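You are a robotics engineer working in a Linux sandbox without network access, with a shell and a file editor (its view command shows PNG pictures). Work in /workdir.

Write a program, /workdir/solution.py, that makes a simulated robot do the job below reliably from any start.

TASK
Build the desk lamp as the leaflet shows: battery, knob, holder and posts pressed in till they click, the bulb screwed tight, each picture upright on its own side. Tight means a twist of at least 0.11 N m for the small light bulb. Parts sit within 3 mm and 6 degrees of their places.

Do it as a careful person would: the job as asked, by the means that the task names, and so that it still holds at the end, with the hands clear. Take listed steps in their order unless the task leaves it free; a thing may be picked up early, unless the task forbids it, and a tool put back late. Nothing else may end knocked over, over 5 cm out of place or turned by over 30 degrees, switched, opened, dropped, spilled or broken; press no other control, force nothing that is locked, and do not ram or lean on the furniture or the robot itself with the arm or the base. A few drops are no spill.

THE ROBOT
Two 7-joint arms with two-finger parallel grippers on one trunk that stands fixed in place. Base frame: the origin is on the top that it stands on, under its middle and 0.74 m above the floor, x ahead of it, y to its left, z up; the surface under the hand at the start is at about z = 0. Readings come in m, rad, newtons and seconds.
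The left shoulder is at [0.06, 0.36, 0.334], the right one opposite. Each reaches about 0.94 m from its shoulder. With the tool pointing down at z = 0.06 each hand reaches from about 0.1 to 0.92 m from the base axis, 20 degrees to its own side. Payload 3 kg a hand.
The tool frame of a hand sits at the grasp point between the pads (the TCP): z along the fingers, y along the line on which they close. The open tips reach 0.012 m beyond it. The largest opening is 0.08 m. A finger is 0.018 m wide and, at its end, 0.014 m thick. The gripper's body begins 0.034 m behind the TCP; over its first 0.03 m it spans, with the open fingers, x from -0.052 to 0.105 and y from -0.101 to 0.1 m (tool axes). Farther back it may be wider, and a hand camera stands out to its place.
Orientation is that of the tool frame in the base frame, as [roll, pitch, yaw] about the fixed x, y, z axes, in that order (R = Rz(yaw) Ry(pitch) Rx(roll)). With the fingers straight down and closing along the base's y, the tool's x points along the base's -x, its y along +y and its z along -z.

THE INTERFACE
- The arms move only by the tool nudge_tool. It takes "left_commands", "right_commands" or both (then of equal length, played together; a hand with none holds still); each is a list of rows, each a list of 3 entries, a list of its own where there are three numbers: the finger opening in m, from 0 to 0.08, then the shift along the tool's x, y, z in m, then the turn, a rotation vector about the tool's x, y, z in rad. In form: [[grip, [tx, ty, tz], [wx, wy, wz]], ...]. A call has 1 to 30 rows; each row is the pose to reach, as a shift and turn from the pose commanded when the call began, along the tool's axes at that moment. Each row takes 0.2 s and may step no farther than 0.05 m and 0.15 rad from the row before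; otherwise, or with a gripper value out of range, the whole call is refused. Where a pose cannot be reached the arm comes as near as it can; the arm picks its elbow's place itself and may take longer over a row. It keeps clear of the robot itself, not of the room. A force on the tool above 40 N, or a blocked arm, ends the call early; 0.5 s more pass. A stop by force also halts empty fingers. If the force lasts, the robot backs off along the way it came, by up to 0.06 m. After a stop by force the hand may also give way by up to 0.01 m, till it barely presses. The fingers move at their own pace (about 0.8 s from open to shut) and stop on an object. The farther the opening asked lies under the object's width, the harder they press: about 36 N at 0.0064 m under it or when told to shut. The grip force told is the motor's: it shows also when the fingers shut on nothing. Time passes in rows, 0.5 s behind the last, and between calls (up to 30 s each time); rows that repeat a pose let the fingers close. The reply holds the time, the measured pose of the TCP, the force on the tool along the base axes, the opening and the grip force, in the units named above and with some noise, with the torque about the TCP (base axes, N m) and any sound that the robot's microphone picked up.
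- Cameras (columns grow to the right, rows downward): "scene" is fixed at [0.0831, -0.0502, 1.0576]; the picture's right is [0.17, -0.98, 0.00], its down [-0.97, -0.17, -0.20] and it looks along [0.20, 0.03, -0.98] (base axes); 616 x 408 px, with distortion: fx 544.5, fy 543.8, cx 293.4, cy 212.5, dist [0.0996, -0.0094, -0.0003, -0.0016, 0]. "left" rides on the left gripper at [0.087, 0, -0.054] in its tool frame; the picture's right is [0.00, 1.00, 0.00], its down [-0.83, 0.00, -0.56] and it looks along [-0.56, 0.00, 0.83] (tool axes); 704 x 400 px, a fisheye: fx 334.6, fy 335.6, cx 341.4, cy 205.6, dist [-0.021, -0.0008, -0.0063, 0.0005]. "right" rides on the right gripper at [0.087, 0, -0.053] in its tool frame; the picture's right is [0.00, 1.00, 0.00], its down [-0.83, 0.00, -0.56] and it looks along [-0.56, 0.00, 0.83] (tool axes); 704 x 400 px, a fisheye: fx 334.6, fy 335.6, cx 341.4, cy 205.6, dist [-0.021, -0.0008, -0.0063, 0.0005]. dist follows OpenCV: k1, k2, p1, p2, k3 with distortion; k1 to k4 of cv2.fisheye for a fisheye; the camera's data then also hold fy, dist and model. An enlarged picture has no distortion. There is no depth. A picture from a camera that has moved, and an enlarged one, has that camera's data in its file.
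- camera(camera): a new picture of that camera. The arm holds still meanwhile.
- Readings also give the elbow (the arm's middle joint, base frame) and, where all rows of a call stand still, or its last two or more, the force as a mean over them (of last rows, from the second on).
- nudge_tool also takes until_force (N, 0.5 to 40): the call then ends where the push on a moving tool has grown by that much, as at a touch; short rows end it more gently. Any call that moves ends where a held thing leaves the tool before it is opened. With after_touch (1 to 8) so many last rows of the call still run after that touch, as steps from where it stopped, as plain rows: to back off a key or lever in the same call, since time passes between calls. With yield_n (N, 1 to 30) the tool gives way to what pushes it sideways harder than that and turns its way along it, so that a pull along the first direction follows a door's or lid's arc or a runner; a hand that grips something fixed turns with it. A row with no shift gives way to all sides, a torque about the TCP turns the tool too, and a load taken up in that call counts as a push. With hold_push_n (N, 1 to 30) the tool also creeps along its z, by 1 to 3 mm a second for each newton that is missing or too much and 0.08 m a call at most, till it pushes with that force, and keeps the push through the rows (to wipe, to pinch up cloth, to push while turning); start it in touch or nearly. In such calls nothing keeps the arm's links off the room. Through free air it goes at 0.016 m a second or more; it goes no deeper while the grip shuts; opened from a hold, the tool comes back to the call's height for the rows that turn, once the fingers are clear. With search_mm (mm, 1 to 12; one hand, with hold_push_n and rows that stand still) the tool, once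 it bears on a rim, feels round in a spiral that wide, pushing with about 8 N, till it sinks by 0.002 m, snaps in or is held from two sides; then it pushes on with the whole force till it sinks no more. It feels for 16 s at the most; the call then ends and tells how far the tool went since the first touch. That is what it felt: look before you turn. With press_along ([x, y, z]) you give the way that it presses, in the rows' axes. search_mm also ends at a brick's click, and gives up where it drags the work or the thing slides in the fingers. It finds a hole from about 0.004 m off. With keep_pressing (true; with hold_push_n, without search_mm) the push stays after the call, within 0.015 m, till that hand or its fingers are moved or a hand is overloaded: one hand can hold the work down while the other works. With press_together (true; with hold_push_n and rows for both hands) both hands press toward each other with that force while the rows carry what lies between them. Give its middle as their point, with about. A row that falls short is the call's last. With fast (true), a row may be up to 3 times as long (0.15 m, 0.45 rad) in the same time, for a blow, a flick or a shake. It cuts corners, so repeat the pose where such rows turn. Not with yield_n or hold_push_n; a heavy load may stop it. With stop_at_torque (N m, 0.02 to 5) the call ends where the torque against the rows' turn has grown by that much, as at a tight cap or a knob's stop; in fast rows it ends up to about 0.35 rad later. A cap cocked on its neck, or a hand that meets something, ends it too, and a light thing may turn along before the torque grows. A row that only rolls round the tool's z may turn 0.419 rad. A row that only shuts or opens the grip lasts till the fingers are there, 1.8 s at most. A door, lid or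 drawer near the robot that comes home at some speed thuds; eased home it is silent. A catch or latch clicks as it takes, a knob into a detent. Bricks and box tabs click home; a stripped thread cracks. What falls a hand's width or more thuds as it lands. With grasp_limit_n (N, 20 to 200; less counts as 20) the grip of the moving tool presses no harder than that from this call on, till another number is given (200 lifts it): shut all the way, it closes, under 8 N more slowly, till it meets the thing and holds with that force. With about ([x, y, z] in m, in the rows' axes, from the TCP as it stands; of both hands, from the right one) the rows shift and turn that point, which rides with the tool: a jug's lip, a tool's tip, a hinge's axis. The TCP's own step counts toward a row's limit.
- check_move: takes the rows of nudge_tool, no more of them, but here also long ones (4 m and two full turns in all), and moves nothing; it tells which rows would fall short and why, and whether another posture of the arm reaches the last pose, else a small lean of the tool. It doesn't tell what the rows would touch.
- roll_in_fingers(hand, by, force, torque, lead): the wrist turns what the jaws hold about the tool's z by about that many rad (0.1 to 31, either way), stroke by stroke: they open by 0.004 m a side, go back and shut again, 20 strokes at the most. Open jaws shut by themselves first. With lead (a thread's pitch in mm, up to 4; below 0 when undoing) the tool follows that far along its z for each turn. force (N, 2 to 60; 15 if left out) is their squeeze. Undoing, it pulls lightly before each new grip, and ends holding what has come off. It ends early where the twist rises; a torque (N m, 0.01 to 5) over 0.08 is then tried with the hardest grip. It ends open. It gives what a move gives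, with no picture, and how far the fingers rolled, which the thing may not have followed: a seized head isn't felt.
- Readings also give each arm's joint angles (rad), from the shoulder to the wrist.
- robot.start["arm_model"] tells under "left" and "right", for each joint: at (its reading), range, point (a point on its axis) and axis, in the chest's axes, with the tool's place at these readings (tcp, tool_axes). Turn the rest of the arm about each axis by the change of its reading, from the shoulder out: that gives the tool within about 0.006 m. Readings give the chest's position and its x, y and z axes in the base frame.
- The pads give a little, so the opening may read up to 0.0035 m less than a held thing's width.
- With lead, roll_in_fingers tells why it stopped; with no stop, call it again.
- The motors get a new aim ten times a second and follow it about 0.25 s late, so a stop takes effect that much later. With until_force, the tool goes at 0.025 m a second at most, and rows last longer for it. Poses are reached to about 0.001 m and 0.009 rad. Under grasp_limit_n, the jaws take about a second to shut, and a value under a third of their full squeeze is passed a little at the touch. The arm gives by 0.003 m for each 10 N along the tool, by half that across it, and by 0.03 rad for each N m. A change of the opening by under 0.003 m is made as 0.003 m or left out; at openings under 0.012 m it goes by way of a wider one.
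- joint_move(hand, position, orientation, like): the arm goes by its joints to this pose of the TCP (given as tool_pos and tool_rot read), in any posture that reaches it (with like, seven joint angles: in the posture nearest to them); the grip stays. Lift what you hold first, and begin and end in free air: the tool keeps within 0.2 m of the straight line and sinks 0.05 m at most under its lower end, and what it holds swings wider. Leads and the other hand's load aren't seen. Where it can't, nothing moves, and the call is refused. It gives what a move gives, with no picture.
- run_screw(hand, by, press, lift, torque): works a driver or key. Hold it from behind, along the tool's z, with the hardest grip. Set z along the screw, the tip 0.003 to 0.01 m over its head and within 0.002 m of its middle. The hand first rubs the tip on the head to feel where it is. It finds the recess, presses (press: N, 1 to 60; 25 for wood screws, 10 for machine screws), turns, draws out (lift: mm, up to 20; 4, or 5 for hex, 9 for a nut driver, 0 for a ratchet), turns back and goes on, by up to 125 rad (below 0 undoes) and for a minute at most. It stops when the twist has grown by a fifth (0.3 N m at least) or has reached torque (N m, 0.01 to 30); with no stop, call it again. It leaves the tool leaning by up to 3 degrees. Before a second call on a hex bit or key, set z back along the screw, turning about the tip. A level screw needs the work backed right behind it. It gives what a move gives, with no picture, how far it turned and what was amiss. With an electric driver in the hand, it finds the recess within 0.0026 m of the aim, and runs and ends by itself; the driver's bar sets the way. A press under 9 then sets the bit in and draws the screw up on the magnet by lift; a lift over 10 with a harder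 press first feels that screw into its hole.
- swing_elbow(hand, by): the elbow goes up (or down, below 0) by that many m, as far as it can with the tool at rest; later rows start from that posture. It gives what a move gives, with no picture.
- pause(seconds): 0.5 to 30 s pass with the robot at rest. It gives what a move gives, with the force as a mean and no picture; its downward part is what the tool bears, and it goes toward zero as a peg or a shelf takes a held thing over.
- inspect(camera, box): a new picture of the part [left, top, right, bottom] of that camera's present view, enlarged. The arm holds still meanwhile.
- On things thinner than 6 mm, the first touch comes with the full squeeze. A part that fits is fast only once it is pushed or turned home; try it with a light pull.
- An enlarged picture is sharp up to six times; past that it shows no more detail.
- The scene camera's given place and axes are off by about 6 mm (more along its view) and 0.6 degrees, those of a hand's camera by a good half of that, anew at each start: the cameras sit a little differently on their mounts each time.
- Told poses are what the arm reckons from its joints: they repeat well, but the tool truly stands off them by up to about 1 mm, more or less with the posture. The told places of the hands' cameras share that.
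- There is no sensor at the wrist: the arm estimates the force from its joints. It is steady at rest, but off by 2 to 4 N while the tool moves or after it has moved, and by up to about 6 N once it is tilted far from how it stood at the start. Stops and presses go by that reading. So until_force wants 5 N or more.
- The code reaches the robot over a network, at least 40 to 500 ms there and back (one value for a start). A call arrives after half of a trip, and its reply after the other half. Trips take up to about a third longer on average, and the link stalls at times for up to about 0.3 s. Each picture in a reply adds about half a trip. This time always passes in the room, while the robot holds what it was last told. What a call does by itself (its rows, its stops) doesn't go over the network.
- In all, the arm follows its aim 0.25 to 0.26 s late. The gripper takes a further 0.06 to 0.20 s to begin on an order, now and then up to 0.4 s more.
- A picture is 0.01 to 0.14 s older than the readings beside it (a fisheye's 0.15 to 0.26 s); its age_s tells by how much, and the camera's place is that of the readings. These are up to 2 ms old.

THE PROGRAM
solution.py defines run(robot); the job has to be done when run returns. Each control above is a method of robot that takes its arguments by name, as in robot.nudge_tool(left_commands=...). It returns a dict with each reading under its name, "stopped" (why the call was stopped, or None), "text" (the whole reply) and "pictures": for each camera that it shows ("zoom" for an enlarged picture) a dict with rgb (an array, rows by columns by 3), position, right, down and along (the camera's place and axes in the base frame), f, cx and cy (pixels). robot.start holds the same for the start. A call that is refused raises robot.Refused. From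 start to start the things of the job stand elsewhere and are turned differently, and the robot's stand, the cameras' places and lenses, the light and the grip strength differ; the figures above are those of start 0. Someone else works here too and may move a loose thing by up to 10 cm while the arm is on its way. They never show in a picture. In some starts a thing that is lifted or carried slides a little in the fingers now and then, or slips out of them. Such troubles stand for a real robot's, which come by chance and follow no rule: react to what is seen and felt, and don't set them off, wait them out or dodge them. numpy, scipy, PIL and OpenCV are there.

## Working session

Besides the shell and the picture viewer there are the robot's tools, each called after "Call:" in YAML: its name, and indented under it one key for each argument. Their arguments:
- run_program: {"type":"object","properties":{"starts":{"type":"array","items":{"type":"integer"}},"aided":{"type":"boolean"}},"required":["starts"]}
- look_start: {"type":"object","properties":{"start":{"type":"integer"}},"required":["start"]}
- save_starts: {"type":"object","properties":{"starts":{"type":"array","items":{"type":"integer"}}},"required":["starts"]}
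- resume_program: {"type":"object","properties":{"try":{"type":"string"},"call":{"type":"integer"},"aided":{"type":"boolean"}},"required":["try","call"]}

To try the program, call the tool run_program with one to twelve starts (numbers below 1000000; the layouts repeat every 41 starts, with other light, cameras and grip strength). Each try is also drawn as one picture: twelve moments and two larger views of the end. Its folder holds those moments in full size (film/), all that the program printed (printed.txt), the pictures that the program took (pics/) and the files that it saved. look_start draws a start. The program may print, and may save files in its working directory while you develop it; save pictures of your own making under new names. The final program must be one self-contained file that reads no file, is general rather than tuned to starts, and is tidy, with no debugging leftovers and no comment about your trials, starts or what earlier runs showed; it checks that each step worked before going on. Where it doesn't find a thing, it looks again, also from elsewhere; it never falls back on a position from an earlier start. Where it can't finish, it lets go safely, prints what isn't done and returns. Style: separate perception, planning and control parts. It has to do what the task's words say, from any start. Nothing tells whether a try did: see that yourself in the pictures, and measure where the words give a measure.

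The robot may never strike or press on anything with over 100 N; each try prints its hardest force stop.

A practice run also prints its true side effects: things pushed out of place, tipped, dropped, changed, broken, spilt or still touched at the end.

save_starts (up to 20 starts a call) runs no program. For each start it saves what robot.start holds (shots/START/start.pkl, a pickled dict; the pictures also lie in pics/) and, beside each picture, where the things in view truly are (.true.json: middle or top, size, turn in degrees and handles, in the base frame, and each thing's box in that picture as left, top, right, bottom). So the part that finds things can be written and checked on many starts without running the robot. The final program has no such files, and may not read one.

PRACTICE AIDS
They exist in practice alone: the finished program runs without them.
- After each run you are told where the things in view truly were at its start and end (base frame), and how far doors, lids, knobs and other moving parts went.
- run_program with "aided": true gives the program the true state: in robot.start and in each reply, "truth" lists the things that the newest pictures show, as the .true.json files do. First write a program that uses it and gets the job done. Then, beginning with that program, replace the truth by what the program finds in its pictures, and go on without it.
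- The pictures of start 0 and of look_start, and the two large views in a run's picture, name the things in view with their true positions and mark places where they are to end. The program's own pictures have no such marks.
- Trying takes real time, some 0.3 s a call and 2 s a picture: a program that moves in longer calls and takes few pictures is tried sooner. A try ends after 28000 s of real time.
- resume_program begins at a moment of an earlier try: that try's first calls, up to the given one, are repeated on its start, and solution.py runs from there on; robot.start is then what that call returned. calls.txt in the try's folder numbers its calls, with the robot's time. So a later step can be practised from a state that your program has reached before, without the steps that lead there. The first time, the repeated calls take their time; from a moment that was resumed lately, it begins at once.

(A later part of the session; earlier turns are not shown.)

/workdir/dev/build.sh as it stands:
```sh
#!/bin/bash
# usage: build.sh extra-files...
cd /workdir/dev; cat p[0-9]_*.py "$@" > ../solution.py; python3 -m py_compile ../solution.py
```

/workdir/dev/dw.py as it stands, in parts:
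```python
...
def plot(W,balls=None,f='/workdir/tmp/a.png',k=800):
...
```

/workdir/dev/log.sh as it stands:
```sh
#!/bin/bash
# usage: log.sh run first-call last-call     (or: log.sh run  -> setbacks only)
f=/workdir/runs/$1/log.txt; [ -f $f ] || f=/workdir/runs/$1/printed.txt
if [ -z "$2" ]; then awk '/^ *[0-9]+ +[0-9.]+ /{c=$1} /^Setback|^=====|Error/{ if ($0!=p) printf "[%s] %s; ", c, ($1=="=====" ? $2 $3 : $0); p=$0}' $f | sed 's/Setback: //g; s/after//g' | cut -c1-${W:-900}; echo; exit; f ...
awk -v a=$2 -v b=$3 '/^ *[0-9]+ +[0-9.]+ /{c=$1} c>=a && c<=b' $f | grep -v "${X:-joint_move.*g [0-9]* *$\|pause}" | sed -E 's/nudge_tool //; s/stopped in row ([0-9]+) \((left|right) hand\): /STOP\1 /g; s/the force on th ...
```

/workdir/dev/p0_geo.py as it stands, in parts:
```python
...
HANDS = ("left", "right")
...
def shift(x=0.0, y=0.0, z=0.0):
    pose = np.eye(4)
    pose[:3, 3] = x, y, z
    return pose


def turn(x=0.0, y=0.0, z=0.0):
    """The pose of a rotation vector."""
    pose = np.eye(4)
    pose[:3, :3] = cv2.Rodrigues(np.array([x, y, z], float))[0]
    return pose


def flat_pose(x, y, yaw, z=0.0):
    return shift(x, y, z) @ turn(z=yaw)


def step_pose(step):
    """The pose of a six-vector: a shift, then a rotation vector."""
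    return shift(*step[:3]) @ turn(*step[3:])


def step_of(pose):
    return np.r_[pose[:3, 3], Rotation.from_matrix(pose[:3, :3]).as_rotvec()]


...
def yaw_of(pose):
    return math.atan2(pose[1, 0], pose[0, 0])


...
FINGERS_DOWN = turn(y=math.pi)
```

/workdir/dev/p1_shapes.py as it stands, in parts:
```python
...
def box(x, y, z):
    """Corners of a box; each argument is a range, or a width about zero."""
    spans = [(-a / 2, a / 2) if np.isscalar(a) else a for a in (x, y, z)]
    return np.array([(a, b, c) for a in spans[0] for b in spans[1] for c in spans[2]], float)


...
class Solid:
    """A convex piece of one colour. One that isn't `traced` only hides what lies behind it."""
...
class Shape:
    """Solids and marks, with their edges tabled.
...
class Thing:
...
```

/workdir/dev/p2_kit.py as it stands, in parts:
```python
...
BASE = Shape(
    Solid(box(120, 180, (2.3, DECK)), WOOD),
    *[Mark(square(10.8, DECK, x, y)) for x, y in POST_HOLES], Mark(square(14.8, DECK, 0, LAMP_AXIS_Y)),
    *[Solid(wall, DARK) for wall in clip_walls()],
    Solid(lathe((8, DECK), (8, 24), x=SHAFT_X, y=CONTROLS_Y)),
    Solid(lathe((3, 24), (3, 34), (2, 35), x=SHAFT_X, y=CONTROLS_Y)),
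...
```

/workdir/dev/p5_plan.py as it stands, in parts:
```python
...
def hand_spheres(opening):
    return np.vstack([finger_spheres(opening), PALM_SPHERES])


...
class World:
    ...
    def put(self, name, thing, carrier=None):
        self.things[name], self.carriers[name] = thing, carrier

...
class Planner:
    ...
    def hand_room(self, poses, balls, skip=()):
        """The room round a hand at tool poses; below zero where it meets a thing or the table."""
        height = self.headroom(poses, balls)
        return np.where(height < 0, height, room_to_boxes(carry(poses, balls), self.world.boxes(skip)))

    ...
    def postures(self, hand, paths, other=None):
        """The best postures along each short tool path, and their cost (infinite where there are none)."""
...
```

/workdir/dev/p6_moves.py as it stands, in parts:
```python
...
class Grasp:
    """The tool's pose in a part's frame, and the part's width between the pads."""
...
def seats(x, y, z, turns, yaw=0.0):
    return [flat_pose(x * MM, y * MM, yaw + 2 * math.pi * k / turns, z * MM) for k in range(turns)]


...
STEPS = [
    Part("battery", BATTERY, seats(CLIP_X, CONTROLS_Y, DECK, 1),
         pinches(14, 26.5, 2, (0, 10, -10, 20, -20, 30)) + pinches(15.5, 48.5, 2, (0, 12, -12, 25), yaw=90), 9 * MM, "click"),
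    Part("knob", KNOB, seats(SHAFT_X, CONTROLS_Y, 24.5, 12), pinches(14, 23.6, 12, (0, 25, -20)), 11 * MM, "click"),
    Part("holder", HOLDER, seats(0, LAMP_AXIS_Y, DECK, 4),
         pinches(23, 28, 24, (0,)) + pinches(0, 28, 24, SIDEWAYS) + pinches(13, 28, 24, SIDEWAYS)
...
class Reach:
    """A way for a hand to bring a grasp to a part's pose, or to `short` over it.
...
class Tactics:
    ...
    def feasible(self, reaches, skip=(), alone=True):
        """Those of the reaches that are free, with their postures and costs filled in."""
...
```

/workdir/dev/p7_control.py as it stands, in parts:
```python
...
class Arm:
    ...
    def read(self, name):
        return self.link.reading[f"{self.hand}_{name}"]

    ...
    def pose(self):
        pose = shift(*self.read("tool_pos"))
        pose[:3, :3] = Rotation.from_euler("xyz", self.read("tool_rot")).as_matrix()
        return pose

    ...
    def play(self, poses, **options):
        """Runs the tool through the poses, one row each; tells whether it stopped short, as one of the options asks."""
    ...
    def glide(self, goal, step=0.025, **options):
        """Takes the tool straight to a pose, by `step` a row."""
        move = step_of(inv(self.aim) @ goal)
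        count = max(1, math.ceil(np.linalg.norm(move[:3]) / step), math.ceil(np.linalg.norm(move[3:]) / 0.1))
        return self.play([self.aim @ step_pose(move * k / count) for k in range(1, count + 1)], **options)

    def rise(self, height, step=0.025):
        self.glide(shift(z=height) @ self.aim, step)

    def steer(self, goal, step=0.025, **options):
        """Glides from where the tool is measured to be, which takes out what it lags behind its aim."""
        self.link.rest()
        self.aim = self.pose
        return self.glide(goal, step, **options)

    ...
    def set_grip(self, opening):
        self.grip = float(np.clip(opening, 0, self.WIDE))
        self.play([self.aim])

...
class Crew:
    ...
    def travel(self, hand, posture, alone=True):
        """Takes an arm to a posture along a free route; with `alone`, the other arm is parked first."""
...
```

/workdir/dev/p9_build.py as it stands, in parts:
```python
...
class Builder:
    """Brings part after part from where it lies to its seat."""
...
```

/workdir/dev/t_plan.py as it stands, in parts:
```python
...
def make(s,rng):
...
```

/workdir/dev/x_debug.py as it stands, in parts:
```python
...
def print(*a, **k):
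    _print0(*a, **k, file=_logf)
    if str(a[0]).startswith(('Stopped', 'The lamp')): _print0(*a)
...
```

```bash
cd /workdir/dev; export OMP_NUM_THREADS=1; python3 - <<'EOF'
import sys; sys.argv=['x']
exec(open('t_plan.py').read().split("if __name__")[0]); exec('def plot'+open('dw.py').read().split('def plot')[1].split('PART=')[0])
W,K=make(9,np.random.default_rng(9)); part=STEPS[0]; pose=W.things['base'].pose@part.seats[0]; print(pose[:3,3],yaw_of(pose))
for g in part.grasps:
    tool=shift(z=.007)@pose@g.pose; path=np.linspace(shift(z=.037)@tool,tool,5)
    print(g.width,np.round(tool[:3,2],2),np.round(tool[:3,0],1),np.round(K.planner.hand_room(path,hand_spheres(g.opening),['battery'])*1e3,1),[K.planner.postures(h,path[None,::2])[1] for h in HANDS])
a=plot(W,f=None); cv2.imwrite('/workdir/tmp/a.png',np.hstack([a[:,100:940],cv2.resize(cv2.imread('/workdir/shots/9/pics/000_scene.png')[:,100:500],(706,720))]))
EOF
```

```text
missing lamp parts stand [0.11 0.02 0.02] -1.2566370614359172
0.0265 [ 0. -0. -1.] [-0.3  1.  -0. ] [-23.8 -23.8 -32.5 -36.8 -39. ] [array([1.17]), array([1.23])]
0.0265 [-0.05  0.17 -0.98] [-0.3  0.9  0.2] [-21.  -25.2 -32.  -37.7 -38.1] [array([inf]), array([1.05])]
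0.0265 [ 0.05 -0.17 -0.98] [-0.3  0.9 -0.2] [-29.7 -29.7 -32.  -37.7 -38.1] [array([0.76]), array([inf])]
0.0265 [-0.11  0.33 -0.94] [-0.3  0.9  0.3] [-19.4 -28.5 -32.1 -39.4 -35.3] [array([inf]), array([inf])]
0.0265 [ 0.11 -0.33 -0.94] [-0.3  0.9 -0.3] [-30.4 -30.4 -32.1 -36.6 -35.3] [array([inf]), array([inf])]
0.0265 [-0.15  0.48 -0.87] [-0.3  0.8  0.5] [-23.8 -26.6 -30.8 -30.8 -30.7] [array([inf]), array([inf])]
0.0265 [-0.  0. -1.] [ 0.3 -1.  -0. ] [-23.8 -23.8 -32.5 -36.8 -39. ] [array([1.17]), array([1.22])]
0.0265 [ 0.05 -0.17 -0.98] [ 0.3 -0.9  0.2] [-29.7 -29.7 -32.  -37.7 -38.1] [array([0.76]), array([inf])]
0.0265 [-0.05  0.17 -0.98] [ 0.3 -0.9 -0.2] [-21.  -25.2 -32.  -37.7 -38.1] [array([inf]), array([1.05])]
0.0265 [ 0.11 -0.33 -0.94] [ 0.3 -0.9  0.3] [-30.4 -30.4 -32.1 -36.6 -35.3] [array([inf]), array([inf])]
0.0265 [-0.11  0.33 -0.94] [ 0.3 -0.9 -0.3] [-19.4 -28.5 -32.1 -39.4 -35.3] [array([inf]), array([inf])]
0.0265 [ 0.15 -0.48 -0.87] [ 0.3 -0.8  0.5] [-26.7 -26.7 -29.7 -27.3 -27.3] [array([inf]), array([inf])]
0.0485 [ 0.  0. -1.] [-1.  -0.3 -0. ] [-33.2 -33.2 -33.2 -39.3 -37.5] [array([1.36]), array([inf])]
0.0485 [-0.2  -0.06 -0.98] [-0.9 -0.3  0.2] [-18.9 -18.9 -18.9 -22.2 -31.4] [array([inf]), array([inf])]
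0.0485 [ 0.2   0.06 -0.98] [-0.9 -0.3 -0.2] [-40. -40. -40. -40. -40.] [array([inf]), array([1.66])]
0.0485 [-0.4  -0.13 -0.91] [-0.9 -0.3  0.4] [  0.2   0.2   0.2  -7.2 -16.5] [array([inf]), array([inf])]
0.0485 [-0. -0. -1.] [ 1.   0.3 -0. ] [ -1.1  -8.7 -18.  -27.3 -28.1] [array([1.19]), array([1.3])]
0.0485 [ 0.2   0.06 -0.98] [0.9 0.3 0.2] [-18.3 -18.6 -27.8 -27.9 -28. ] [array([0.74]), array([0.77])]
0.0485 [-0.2  -0.06 -0.98] [ 0.9  0.3 -0.2] [  7.7  -1.5 -10.8 -19.  -19. ] [array([inf]), array([inf])]
0.0485 [ 0.4   0.13 -0.91] [0.9 0.3 0.4] [-67.4 -67.4 -67.4 -67.4 -67.4] [array([inf]), array([1.12])]
```

View /workdir/tmp/a.png

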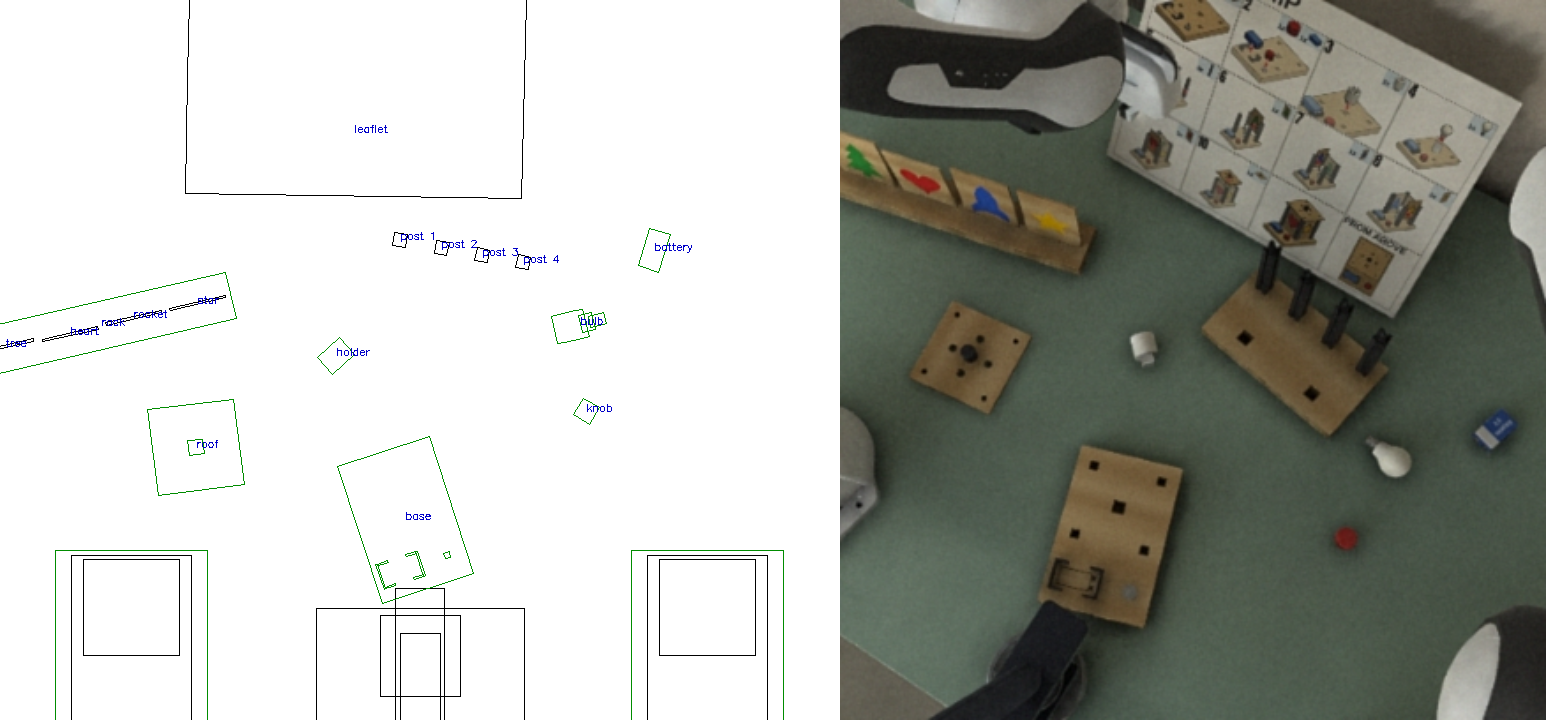

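```bash
cd /workdir/dev; cat > /tmp/x_drag.py <<'EOF'
def run(robot):
    b=Builder(robot); c=b.crew
    def base(r): return [(t['centre'],t['yaw']) for t in r.get('truth',[]) if t['name']=='lamp base']
    t=[t for t in robot.start['truth'] if t['name']=='lamp base'][0]; _print0(t['centre'],t['yaw'])
    P=flat_pose(*t['centre'][:2],math.radians(t['yaw'])); c.world.put('base',Thing(BASE,P))
    c.world.put('u',Thing(Shape(Solid(box((400,800),1100,(0,200)))),np.eye(4)))
    arm=c.arms['left']
    for a in c.arms.values(): a.glide(shift(-0.05,0,max(0.42-a.pose[2,3],0))@a.aim,0.045)
    g=Grasp(shift(0,.012,.032)@turn(z=math.pi/2)@FINGERS_DOWN,0.04); g2=Grasp(shift(0,.012,.032)@turn(z=-math.pi/2)@FINGERS_DOWN,0.04)
    rs=c.tactics.feasible([Reach('left',x,P,shift(z=.05)@P@x.pose,0.003) for x in (g,g2)]); r=rs[0]
    c.travel('left',r.posture); arm.set_grip(0.05)
    arm.steer(shift(z=-.008)@r.tool,until_force=8)
    for push,mv in ((10,shift(.02)),(20,shift(.02)),(20,shift(*P[:2,3])@turn(z=.2)@shift(*-P[:2,3]))):
        arm.play([arm.aim]*5,hold_push_n=push)
        p0=arm.pose; arm.aim=arm.pose
        m=step_of(inv(arm.aim)@mv@arm.aim)
        st=arm.play([arm.aim@step_pose(m*k/15) for k in range(1,16)],hold_push_n=push)
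        _print0(push,st,(arm.pose-p0)[:3,3]*1e3,arm.read('force'),base(robot.inspect(camera='left',box=[100,0,600,400])))
        arm.aim=arm.pose
    arm.rise(.05)
EOF
./build.sh x_debug.py /tmp/x_drag.py
```

```text
(no output)
```

Call:
run_program:
  starts: [9]
  aided: true

```text
start 9: the program ran to its end; ended at 36 s after 19 calls; force stops 3, the hardest at 40 N; side effects: none; picture: runs/018_start9/film.png
truly, at the start (base frame, m): lamp base middle [0.17, 0.018, 0.018], turned -72.0 degrees; green tree panel middle [0.387, 0.518, 0.059], turned -77.0 degrees; blue rocket panel middle [0.423, 0.358, 0.059], turned -77.0 degrees; yellow star panel middle [0.441, 0.278, 0.059], turned -77.0 degrees; red heart panel middle [0.402, 0.437, 0.059], turned -77.0 degrees; lamp roof middle [0.261, 0.28, 0.012], turned -173.0 degrees; corner post middle [0.52, 0.025, 0.072], turned -100.0 degrees; corner post middle [0.51, -0.027, 0.072], turned -100.0 degrees; corner post middle [0.501, -0.078, 0.072], turned -100.0 degrees; corner post middle [0.492, -0.129, 0.072], turned -100.0 degrees; bulb holder middle [0.375, 0.105, 0.014], turned -135.0 degrees; small light bulb middle [0.415, -0.201, 0.014], turned 22.0 degrees; lamp battery middle [0.507, -0.293, 0.009], turned 163.0 degrees; dimmer knob middle [0.306, -0.208, 0.009], turned 149.0 degrees; lamp leaflet middle [0.671, 0.081, 0.133], turned -91.0 degrees; panel stand middle [0.412, 0.398, 0.01], turned -77.0 degrees
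truly, at the end (base frame, m): lamp base middle [0.17, 0.018, 0.018], turned -72.0 degrees; green tree panel middle [0.387, 0.518, 0.059], turned -77.0 degrees; blue rocket panel middle [0.423, 0.358, 0.059], turned -77.0 degrees; yellow star panel middle [0.441, 0.278, 0.059], turned -77.0 degrees; red heart panel middle [0.402, 0.437, 0.059], turned -77.0 degrees; lamp roof middle [0.261, 0.28, 0.012], turned -173.0 degrees; corner post middle [0.52, 0.025, 0.072], turned -100.0 degrees; corner post middle [0.51, -0.027, 0.072], turned -100.0 degrees; corner post middle [0.501, -0.078, 0.072], turned -100.0 degrees; corner post middle [0.492, -0.129, 0.072], turned -100.0 degrees; bulb holder middle [0.375, 0.105, 0.014], turned -135.0 degrees; small light bulb middle [0.415, -0.201, 0.014], turned 22.0 degrees; lamp battery middle [0.507, -0.293, 0.009], turned 163.0 degrees; dimmer knob middle [0.306, -0.208, 0.009], turned 149.0 degrees; lamp parts stand middle [0.471, -0.046, 0.009], turned -100.0 degrees; panel stand middle [0.412, 0.398, 0.01], turned -77.0 degrees
[0.17, 0.018, 0.018] -72.0
10 True [9.5 0.2 0.1] [-0.8, -1.1, 1.5] [([0.17, 0.018, 0.017], -72.0)]
20 True [ 0.3 -0.6  0. ] [-1.4, 0.2, 2.0] [([0.17, 0.018, 0.017], -72.0)]
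20 False [-0.6  4.6  0.2] [-4.2, -3.0, 19.9] [([0.17, 0.018, 0.017], -72.0)]
```

```bash
cd /workdir/dev; X=zzz W=330 ./log.sh 018_start9 8 20; grep -h "^stopped" ../runs/018_start9/texts.txt | cut -c1-250
```

```text
 8 15.3 _run_code left pause [181.2 22.1 81.9] F [0.8 -1.3 3.2] Mz -0.03 w 49.9 g 0 
 9 18.5 _run_code left [181.3 21.9 32.4] F [0.6 -0.4 2. ] Mz 0.01 w 49.9 g 0 rows 3 [0.08 0.3 54.9 1.5 -0. 0.8] {'uf': 8} {'stops so far': '1, the hardest at 40 N'} STOP3 the force on the tool passed its limit at 40 N (the readings are from after the stop)
 10 20.4 _run_code left [181.3 21.3 32.3] F [0.1 -0.6 10.3] Mz 0.00 w 49.9 g 0 rows 5 [0. 0. 0. -0. -0. 0.] {'hold_push_n': 10} {'stops so far': '1, the hardest at 40 N'} 
 11 23.1 _run_code left [190.8 21.5 32.4] F [-0.8 -1.1 1.5] Mz 0.00 w 49.9 g 0 rows 15 [19.02 6.2 0. -0. -0. 0. ] {'hold_push_n': 10} {'stops so far': '2, the hardest at 40 N'} STOP10 the force on the tool passed its limit at 40 N (the readings are from after the stop)
 12 25.6 _run_code left [190.8 21.1 32.3] F [-0.5 3.2 16.8] Mz 0.03 w 50.5 g 1 rows 5 [0. -0. -0. 0. -0. 0.] {'hold_push_n': 20} {'stops so far': '2, the hardest at 40 N'} 
 13 27.2 _run_code left [191.1 20.5 32.3] F [-1.4 0.2 2. ] Mz 0.02 w 50.2 g 0 rows 15 [19.02 6.2 0. -0. -0. 0. ] {'hold_push_n': 20} {'stops so far': '3, the hardest at 40 N'} STOP4 the force on the tool passed its limit at 40 N (the readings are from after the stop)
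 14 29.6 _run_code left [191. 19.7 32.2] F [-0.1 2.3 23.3] Mz -0.08 w 49.9 g 0 rows 5 [0. 0. -0. 0. -0. 0.] {'hold_push_n': 20} {'stops so far': '3, the hardest at 40 N'} 
 15 33.5 _run_code left [190.4 24.3 32.4] F [-4.2 -3. 19.9] Mz -0.14 w 49.9 g 0 rows 15 [0.56 -4.1 -0. 0.4 0.0 -200. ] {'hold_push_n': 20} {'stops so far': '3, the hardest at 40 N'} 
 16 35.6 _run_code left [190.6 24.8 77.8] F [-0.9 -1.7 0.1] Mz 0.05 w 49.9 g 0 rows 3 [-0. -0.02 -50. -0. 0. 0. ] {'stops so far': '3, the hardest at 40 N'} 
stopped in row 3 (left hand): the force on the tool passed its limit at 40 N (the readings are from after the stop); the commanded pose is now the measured one
stopped in row 10 (left hand): the force on the tool passed its limit at 40 N (the readings are from after the stop); the commanded pose is now the measured one
stopped in row 4 (left hand): the force on the tool passed its limit at 40 N (the readings are from after the stop); the commanded pose is now the measured one
```

```bash
cd /workdir/dev; cat > /tmp/x_drag.py <<'EOF'
def run(robot):
    b=Builder(robot); c=b.crew
    def base(r): return [(t['centre'],t['yaw']) for t in r.get('truth',[]) if t['name']=='lamp base']
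    t=[t for t in robot.start['truth'] if t['name']=='lamp base'][0]; _print0(t['centre'],t['yaw'])
    P=flat_pose(*t['centre'][:2],math.radians(t['yaw'])); c.world.put('base',Thing(BASE,P))
    c.world.put('u',Thing(Shape(Solid(box((400,800),1100,(0,200)))),np.eye(4)))
    for a in c.arms.values(): a.glide(shift(-0.05,0,max(0.42-a.pose[2,3],0))@a.aim,0.045)
    gs=[Grasp(shift(-.078,.028,.018)@turn(z=a)@FINGERS_DOWN,0.07) for a in (0,math.pi)]
    rs=c.tactics.feasible([Reach(h,x,P,shift(z=.05)@P@x.pose) for x in gs for h in HANDS]); r=rs[0]; arm=c.arms[r.hand]; _print0([(x.hand,x.cost) for x in rs])
    c.travel(r.hand,r.posture)
    arm.steer(r.tool,until_force=8)
    for k in range(3):
        st=arm.glide(shift(*P[:3,0]*.03)@arm.aim,0.003,until_force=20)
        _print0(st,arm.pose[:3,3]*1e3,arm.read('force'),base(robot.inspect(camera=r.hand,box=[100,0,600,400])))
    arm.glide(shift(*P[:3,0]*-.01)@arm.aim)
    arm.rise(.08)
EOF
./build.sh x_debug.py /tmp/x_drag.py
```

```text
(no output)
```

Call:
run_program:
  starts: [9]
  aided: true

```text
start 9: the program ran to its end; ended at 33 s after 16 calls; force stops 0; side effects: none; picture: runs/019_start9/film.png
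truly, at the start (base frame, m): lamp base middle [0.17, 0.018, 0.018], turned -72.0 degrees; green tree panel middle [0.387, 0.518, 0.059], turned -77.0 degrees; blue rocket panel middle [0.423, 0.358, 0.059], turned -77.0 degrees; yellow star panel middle [0.441, 0.278, 0.059], turned -77.0 degrees; red heart panel middle [0.402, 0.437, 0.059], turned -77.0 degrees; lamp roof middle [0.261, 0.28, 0.012], turned -173.0 degrees; corner post middle [0.52, 0.025, 0.072], turned -100.0 degrees; corner post middle [0.51, -0.027, 0.072], turned -100.0 degrees; corner post middle [0.501, -0.078, 0.072], turned -100.0 degrees; corner post middle [0.492, -0.129, 0.072], turned -100.0 degrees; bulb holder middle [0.375, 0.105, 0.014], turned -135.0 degrees; small light bulb middle [0.415, -0.201, 0.014], turned 22.0 degrees; lamp battery middle [0.507, -0.293, 0.009], turned 163.0 degrees; dimmer knob middle [0.306, -0.208, 0.009], turned 149.0 degrees; lamp leaflet middle [0.671, 0.081, 0.133], turned -91.0 degrees; panel stand middle [0.412, 0.398, 0.01], turned -77.0 degrees
truly, at the end (base frame, m): lamp base middle [0.194, -0.059, 0.018], turned -72.0 degrees; green tree panel middle [0.387, 0.518, 0.059], turned -77.0 degrees; blue rocket panel middle [0.423, 0.358, 0.059], turned -77.0 degrees; yellow star panel middle [0.441, 0.278, 0.059], turned -77.0 degrees; red heart panel middle [0.402, 0.437, 0.059], turned -77.0 degrees; lamp roof middle [0.261, 0.28, 0.012], turned -173.0 degrees; corner post middle [0.52, 0.025, 0.072], turned -100.0 degrees; corner post middle [0.51, -0.027, 0.072], turned -100.0 degrees; corner post middle [0.501, -0.078, 0.072], turned -100.0 degrees; corner post middle [0.492, -0.129, 0.072], turned -100.0 degrees; bulb holder middle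 [0.375, 0.105, 0.014], turned -135.0 degrees; small light bulb middle [0.415, -0.201, 0.014], turned 22.0 degrees; lamp battery middle [0.507, -0.293, 0.009], turned 163.0 degrees; dimmer knob middle [0.306, -0.208, 0.009], turned 149.0 degrees; lamp parts stand middle [0.471, -0.046, 0.009], turned -100.0 degrees; panel stand middle [0.412, 0.398, 0.01], turned -77.0 degrees
[0.17, 0.018, 0.018] -72.0
[('right', np.float64(1.437471276367794)), ('right', np.float64(1.4376894907006337))]
False [181.3  73.9  18.5] [-1.6, 3.9, 2.7] [([0.176, -0.001, 0.018], -72.0)]
False [191.6  44.1  18.2] [-1.1, 5.8, -0.4] [([0.185, -0.03, 0.018], -72.0)]
False [200.3  16.1  18. ] [-2.8, 3.6, 0.7] [([0.194, -0.059, 0.018], -72.0)]
```

```bash
cd /workdir/dev; ls -la; wc -l p*.py x_debug.py; cat build.sh; ls ../runs | tail -30
```

```text
total 212
drwxr-xr-x 3 agent agent  4096 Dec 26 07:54 .
drwxr-xr-x 9 agent agent  4096 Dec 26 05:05 ..
-rw-r--r-- 1 agent agent  2098 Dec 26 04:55 body.py
-rwxr-xr-x 1 agent agent   138 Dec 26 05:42 build.sh
-rw-r--r-- 1 agent agent  6267 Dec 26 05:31 dv.py
-rw-r--r-- 1 agent agent  2928 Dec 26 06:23 dw.py
-rw-r--r-- 1 agent agent   527 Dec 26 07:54 ed.py
-rw-r--r-- 1 agent agent  2185 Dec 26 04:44 exlib.py
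-rw-r--r-- 1 agent agent  2299 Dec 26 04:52 kin.py
-rw-r--r-- 1 agent agent  1658 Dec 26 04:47 leaf.py
-rwxr-xr-x 1 agent agent   776 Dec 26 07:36 log.sh
-rw-r--r-- 1 agent agent   507 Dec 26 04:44 mont.py
drwxr-xr-x 2 agent agent  4096 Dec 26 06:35 old
-rw-r--r-- 1 agent agent  1802 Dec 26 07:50 p0_geo.py
-rw-r--r-- 1 agent agent  4982 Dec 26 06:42 p1_shapes.py
-rw-r--r-- 1 agent agent  4956 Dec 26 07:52 p2_kit.py
-rw-r--r-- 1 agent agent 14506 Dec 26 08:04 p3_vision.py
-rw-r--r-- 1 agent agent  8119 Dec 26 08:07 p4_find.py
-rw-r--r-- 1 agent agent 16637 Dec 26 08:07 p5_plan.py
-rw-r--r-- 1 agent agent 15577 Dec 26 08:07 p6_moves.py
-rw-r--r-- 1 agent agent 10684 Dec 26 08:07 p7_control.py
-rw-r--r-- 1 agent agent  9903 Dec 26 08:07 p8_scout.py
-rw-r--r-- 1 agent agent 14433 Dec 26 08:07 p9_build.py
-rwxr-xr-x 1 agent agent   765 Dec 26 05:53 resume.sh
-rw-r--r-- 1 agent agent   614 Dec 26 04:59 t1.py
-rw-r--r-- 1 agent agent  3310 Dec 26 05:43 t_plan.py
-rw-r--r-- 1 agent agent  1429 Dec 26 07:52 t_slide.py
-rw-r--r-- 1 agent agent  1003 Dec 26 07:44 tr.py
-rw-r--r-- 1 agent agent  3021 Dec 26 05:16 x_collect.py
-rw-r--r-- 1 agent agent  6707 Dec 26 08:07 x_debug.py
-rw-r--r-- 1 agent agent    12 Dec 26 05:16 x_flag.py
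    70 p0_geo.py
   109 p1_shapes.py
    87 p2_kit.py
   284 p3_vision.py
   164 p4_find.py
   328 p5_plan.py
   275 p6_moves.py
   257 p7_control.py
   172 p8_scout.py
   316 p9_build.py
   106 x_debug.py
  2168 total
#!/bin/bash
# usage: build.sh extra-files...
cd /workdir/dev; cat p[0-9]_*.py "$@" > ../solution.py; python3 -m py_compile ../solution.py
005_start6
005_start9
006_start0
007_start12
008_start1
008_start10
008_start2
008_start3
008_start4
008_start5
008_start6
008_start7
008_start8
008_start9
009_start1
010_start1
011_start1
012_start1
013_start1
014_start1
015_start0
015_start1
015_start2
015_start3
015_start4
015_start5
016_start3
017_start3
018_start9
019_start9
```

```bash
cd /workdir/dev; cat p0_geo.py p1_shapes.py p2_kit.py
```

```text
import math
from dataclasses import dataclass, field
from functools import cached_property

import cv2
import numpy as np
from numpy.linalg import inv
from scipy.optimize import least_squares, linear_sum_assignment
from scipy.spatial import ConvexHull
from scipy.spatial.transform import Rotation

MM = 1e-3
HANDS = ("left", "right")
OTHER = {"left": "right", "right": "left"}


# ======================================================================================
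# Geometry: poses are 4 x 4 matrices, lengths are metres, angles are radians
# ======================================================================================

def shift(x=0.0, y=0.0, z=0.0):
    pose = np.eye(4)
    pose[:3, 3] = x, y, z
    return pose


def turn(x=0.0, y=0.0, z=0.0):
    """The pose of a rotation vector."""
    pose = np.eye(4)
    pose[:3, :3] = cv2.Rodrigues(np.array([x, y, z], float))[0]
    return pose


def flat_pose(x, y, yaw, z=0.0):
    return shift(x, y, z) @ turn(z=yaw)


def step_pose(step):
    """The pose of a six-vector: a shift, then a rotation vector."""
    return shift(*step[:3]) @ turn(*step[3:])


def step_of(pose):
    return np.r_[pose[:3, 3], Rotation.from_matrix(pose[:3, :3]).as_rotvec()]


def apply(pose, points):
    return np.asarray(points, float) @ pose[:3, :3].T + pose[:3, 3]


def unit(v):
    return v / np.maximum(np.linalg.norm(v, axis=-1, keepdims=True), 1e-12)


def gap(a, b):
    """Distance and angle between two poses."""
    step = step_of(inv(a) @ b)
    return float(np.linalg.norm(step[:3])), float(np.linalg.norm(step[3:]))


def yaw_of(pose):
    return math.atan2(pose[1, 0], pose[0, 0])


def lean_of(pose):
    """Angle between a pose's z axis and the vertical."""
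    return math.acos(np.clip(pose[2, 2], -1, 1))


FINGERS_DOWN = turn(y=math.pi)


# ======================================================================================
# Shapes: what things look like and how much room they take (drawn in mm)
# ======================================================================================

WOOD, DARK, WHITE, RED, BLUE, YELLOW, GREEN, TABLE, ANY = range(9)


def box(x, y, z):
    """Corners of a box; each argument is a range, or a width about zero."""
    spans = [(-a / 2, a / 2) if np.isscalar(a) else a for a in (x, y, z)]
    return np.array([(a, b, c) for a in spans[0] for b in spans[1] for c in spans[2]], float)


def ring(radius, z, x=0.0, y=0.0, sides=36):
    angle = np.arange(sides) * 2 * math.pi / sides
    return np.c_[x + radius * np.cos(angle), y + radius * np.sin(angle), np.full(sides, z)]


def square(width, z, x=0.0, y=0.0):
    return np.array([(-1, -1, 0), (1, -1, 0), (1, 1, 0), (-1, 1, 0)]) * width / 2 + (x, y, z)


def lathe(*profile, x=0.0, y=0.0):
    """Points of a round body from (radius, height) pairs."""
    return np.vstack([ring(radius, z, x, y) for radius, z in profile])


class Solid:
    """A convex piece of one colour. One that isn't `traced` only hides what lies behind it."""

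    def __init__(self, points, colour=ANY, traced=True):
        self.points, self.colour, self.traced = np.asarray(points, float) * MM, colour, traced
        hull = ConvexHull(self.points)
        self.planes = np.unique(hull.equations.round(7), axis=0)
        normals = hull.equations[:, :3]
        self.edges = [(*self.points[np.delete(hull.simplices[i], k)], normals[i], normals[j])
                      for i, near in enumerate(hull.neighbors) for k, j in enumerate(near)
                      if traced and j > i and normals[i] @ normals[j] < 1 - 1e-6]


class Mark:
    """A hole or a print on a face of a solid, given by its rim."""

    def __init__(self, rim, colour=DARK, traced=True):
        self.points, self.colour, self.traced = np.asarray(rim, float) * MM, colour, traced
        self.normal = unit(np.cross(self.points[1] - self.points[0], self.points[2] - self.points[1]) * 1e6)
        self.edges = [(a, b, self.normal, -self.normal)
                      for a, b in zip(self.points, np.roll(self.points, -1, 0)) if traced]


class Shape:
    """Solids and marks, with their edges tabled.

    `bulk` lists the boxes that others must keep out of; `kind` is the shape that this one is built on."""

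    def __init__(self, *pieces, bulk=None, kind=None):
        self.pieces, self.kind = pieces, kind or self
        self.solids = [p for p in pieces if isinstance(p, Solid)]
        self.points = np.vstack([p.points for p in self.solids])
        self.main_colour, self.colours = pieces[0].colour, {p.colour for p in pieces} - {ANY}
        self.low, self.high = self.points.min(0), self.points.max(0)
        self.middle = (self.low + self.high) / 2
        self.radius = float(np.linalg.norm(self.points - self.middle, axis=1).max())
        self.corners = box(*zip(self.low, self.high))
        self.bulk = [np.array(b) * MM for b in bulk] if bulk else [self.corners]
        self.planes = np.vstack([p.planes for p in self.solids])
        self.first_plane = np.cumsum([0] + [len(p.planes) for p in self.solids[:-1]])
        self.edges = np.array([e for p in pieces for e in p.edges]).reshape(-1, 4, 3)
        self.inside = np.array([p.points.mean(0) for p in pieces for _ in p.edges]).reshape(-1, 3)
        self.colour = np.array([p.colour for p in pieces for _ in p.edges], int)
        self.sharp = np.einsum("ij,ij->i", self.edges[:, 2], self.edges[:, 3]) < 0.5

    def hides(self, eye, points):
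        """Which of the points can't be seen from the eye (all in the shape's frame)."""
        start = self.planes[:, :3] @ eye + self.planes[:, 3] + 0.08 * MM
        rate = (points - eye) @ self.planes[:, :3].T
        crossing = -start / np.where(np.abs(rate) < 1e-12, 1e-12, rate)
        enter = np.maximum.reduceat(np.where(rate < 0, crossing, 0), self.first_plane, axis=1)
        leave = np.minimum.reduceat(np.where(rate < 0, 1, crossing), self.first_plane, axis=1)
        return (enter < np.minimum(leave, 1)).any(1)


@dataclass
class Thing:
    shape: Shape
    pose: np.ndarray

    @property
    def middle(self):
        return apply(self.pose, self.shape.middle)

    @property
    def corners(self):
        return apply(self.pose, self.shape.corners)


def grown(thing, margin):
    """The corners of a thing's box, moved out by a margin."""
    shape = thing.shape
    return apply(thing.pose, shape.corners + margin * np.sign(shape.corners - shape.middle))


def joined(first, *others):
    """The things as one rigid thing, in the first one's frame."""
    pieces = [type(piece)(apply(inv(first.pose) @ thing.pose, piece.points) / MM, piece.colour, piece.traced)
              for thing in others for piece in thing.shape.pieces]
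    return Thing(Shape(*first.shape.pieces, *pieces, kind=first.shape), first.pose) if others else first


# ======================================================================================
# The kit. The base's frame has x toward the knob's side and y toward the back.
# ======================================================================================

DECK = 20.0
LAMP_AXIS_Y = 30.0
POST_HOLES = [(x, LAMP_AXIS_Y + y) for y in (40, -40) for x in (-40, 40)]
CLIP_X, SHAFT_X, CONTROLS_Y = -25.0, 36.0, -58.0
STAND_PLACES = [(x, 35.0, 18.0) for x in (-78, -26, 26, 78)]
RACK_PLACES = [(x, 0.0, 4.0) for x in (-123, -41, 41, 123)]
QUADRANTS = [(s, t) for s in (-1, 1) for t in (-1, 1)]


def clip_walls():
    ends = [box((s * 25, s * 27.5), 32.8, (DECK, 29)) for s in (-1, 1)]
    sides = [box((s * 12, s * 25), (t * 13.9, t * 16.4), (DECK, 29)) for s, t in QUADRANTS]
    return [wall + (CLIP_X, CONTROLS_Y, 0) for wall in ends + sides]


def post_pieces(at=(0, 0, 0)):
    prongs = [np.vstack([box((2 * s, 8 * s), (2 * t, 8 * t), (0, 106)), box((3 * s, 8 * s), (3 * t, 8 * t), (106, 110))])
              for s, t in QUADRANTS]
    return [*[Solid(prong + at, DARK) for prong in prongs], Solid(box(8, 8, (0, 110)) + at, DARK, traced=False),
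            Solid(lathe((3, 110), (3, 117.8), (1.8, 119)) + at, DARK)]


def peg(width):
    return np.vstack([square(width, 0), square(width, -9.6), square(width - 2.8, -11)])


def panel_shape(colour):
    print_rim = ring(17, 0)[:, [0, 2, 1]] + (0, -1.5, 55)
    return Shape(Solid(np.vstack([box(71, 3, (3, 109)), box(67, 3, (0, 3))]), WOOD),
                 Mark(print_rim, colour, traced=False), Mark(print_rim * (-1, -1, 1), colour, traced=False))


BASE = Shape(
    Solid(box(120, 180, (2.3, DECK)), WOOD),
    *[Mark(square(10.8, DECK, x, y)) for x, y in POST_HOLES], Mark(square(14.8, DECK, 0, LAMP_AXIS_Y)),
    *[Solid(wall, DARK) for wall in clip_walls()],
    Solid(lathe((8, DECK), (8, 24), x=SHAFT_X, y=CONTROLS_Y)),
    Solid(lathe((3, 24), (3, 34), (2, 35), x=SHAFT_X, y=CONTROLS_Y)),
    bulk=[box(120, 180, (0, DECK)), *clip_walls(), box(7, 7, (DECK, 35)) + (SHAFT_X, CONTROLS_Y, 0)])
BATTERY = Shape(
    Solid(np.vstack([box((-24.25, 20.75), 25.5, (0.5, 16.5)), box((-23.75, 20.25), 26.5, (0.5, 16.5)),
                     box((-23.75, 20.25), 25.5, (0, 17))]), BLUE),
    Mark(square(1, 0) * (12, 25.4, 0) + (14.2, 0, 17), WHITE),
    Solid(box((20.75, 24.25), 20, (5, 12)), traced=False))
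KNOB = Shape(Solid(lathe((11.8, 0), (11.8, 15), (10.5, 16.5)), RED))
HOLDER = Shape(Solid(lathe((14, 0), (14, 26)), WHITE), Solid(peg(14), WHITE), Mark(ring(7.3, 26), ANY))
BULB = Shape(
    Solid(lathe(*[(17.5 * math.cos(a), 43.5 + 17.5 * math.sin(a)) for a in np.linspace(-0.35, 1.5, 13)], (9.4, 24)), WHITE),
    Solid(lathe((8.4, 17.4), (12.4, 34)), WHITE), Solid(lathe((3.7, 0), (6.7, 3), (6.7, 18))),
    bulk=[box(35, 35, (28, 61)), box(22, 22, (17, 28)), box(14, 14, (0, 17))])
POST = Shape(*post_pieces(), Solid(peg(10), DARK))
PANELS = {"tree": panel_shape(GREEN), "rocket": panel_shape(BLUE), "star": panel_shape(YELLOW), "heart": panel_shape(RED)}
ROOF = Shape(
    Solid(box(108, 108, (0, 6)), WOOD),
    *[Mark(ring(3.8, 6, 40 * s, 40 * t), ANY) for s, t in QUADRANTS],
    *[Mark(ring(5, 6, 12 * (s + t), 12 * (s - t)), ANY) for s, t in QUADRANTS],
    Solid(lathe((9, 6), (9, 23), (8, 24)), DARK), bulk=[box(108, 108, (0, 6)), box(18, 18, (6, 24))])

STAND = Shape(Solid(box(200, 110, (0, 18)), WOOD), *[Mark(square(16, 18, x, -30)) for x in (-52, 52)])
FULL_STAND = Shape(*STAND.pieces, *[Solid(box(16, 16, (0, 110)) + at, DARK) for at in STAND_PLACES], kind=STAND)
RACK = Shape(Solid(box(332, 60, (0, 20)), WOOD))
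FULL_RACK = Shape(*RACK.pieces, *[Solid(box(71, 3, (16, 109)) + at, traced=False) for at in RACK_PLACES], kind=RACK)
LEAFLET = Shape(Solid(box(420, (0, 300), (-3, 0)), WHITE), bulk=[box(420, (-6, 300), (-170, 0))])
LEAFLET_FOOT = Shape(Solid(box(420, (0, 70), (-3, 0)), WHITE))
FINGER = Shape(Solid(box(19, (0, 15), (-8.5, 12))),
               Solid([(x, y, z) for x in (-10, 10) for y, z in ((9, -8), (15, 12), (19, -8), (30, -34), (19, -34))]))
PALM = Shape(Solid(box(48, 208, (-150, -34))), Solid(box((-52, 115), 48, (-95, -40))))


def stances(shape, turns, *tilts, period=2 * math.pi):
    """The ways in which a shape may rest on the table: each tilt, turned in steps about the vertical."""
    rests = [shift(z=-apply(tilt, shape.points)[:, 2].min()) @ tilt for tilt in tilts or [np.eye(4)]]
    return [turn(z=period * k / turns) @ rest for rest in rests for k in range(turns)]


ON_SIDE, ON_HEAD = turn(y=math.pi / 2), turn(x=math.pi)
STANCES = {
    BASE: stances(BASE, 60), STAND: stances(STAND, 60), RACK: stances(RACK, 45, period=math.pi),
    LEAFLET_FOOT: [turn(z=a - math.pi / 2) @ shift(z=0.006) @ turn(x=math.pi / 3) for a in np.linspace(-0.4, 0.4, 21)],
    BATTERY: stances(BATTERY, 24), KNOB: stances(KNOB, 1), HOLDER: stances(HOLDER, 24, ON_SIDE),
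    BULB: stances(BULB, 24, turn(y=1.31)), ROOF: stances(ROOF, 15, period=math.pi / 2)}
```

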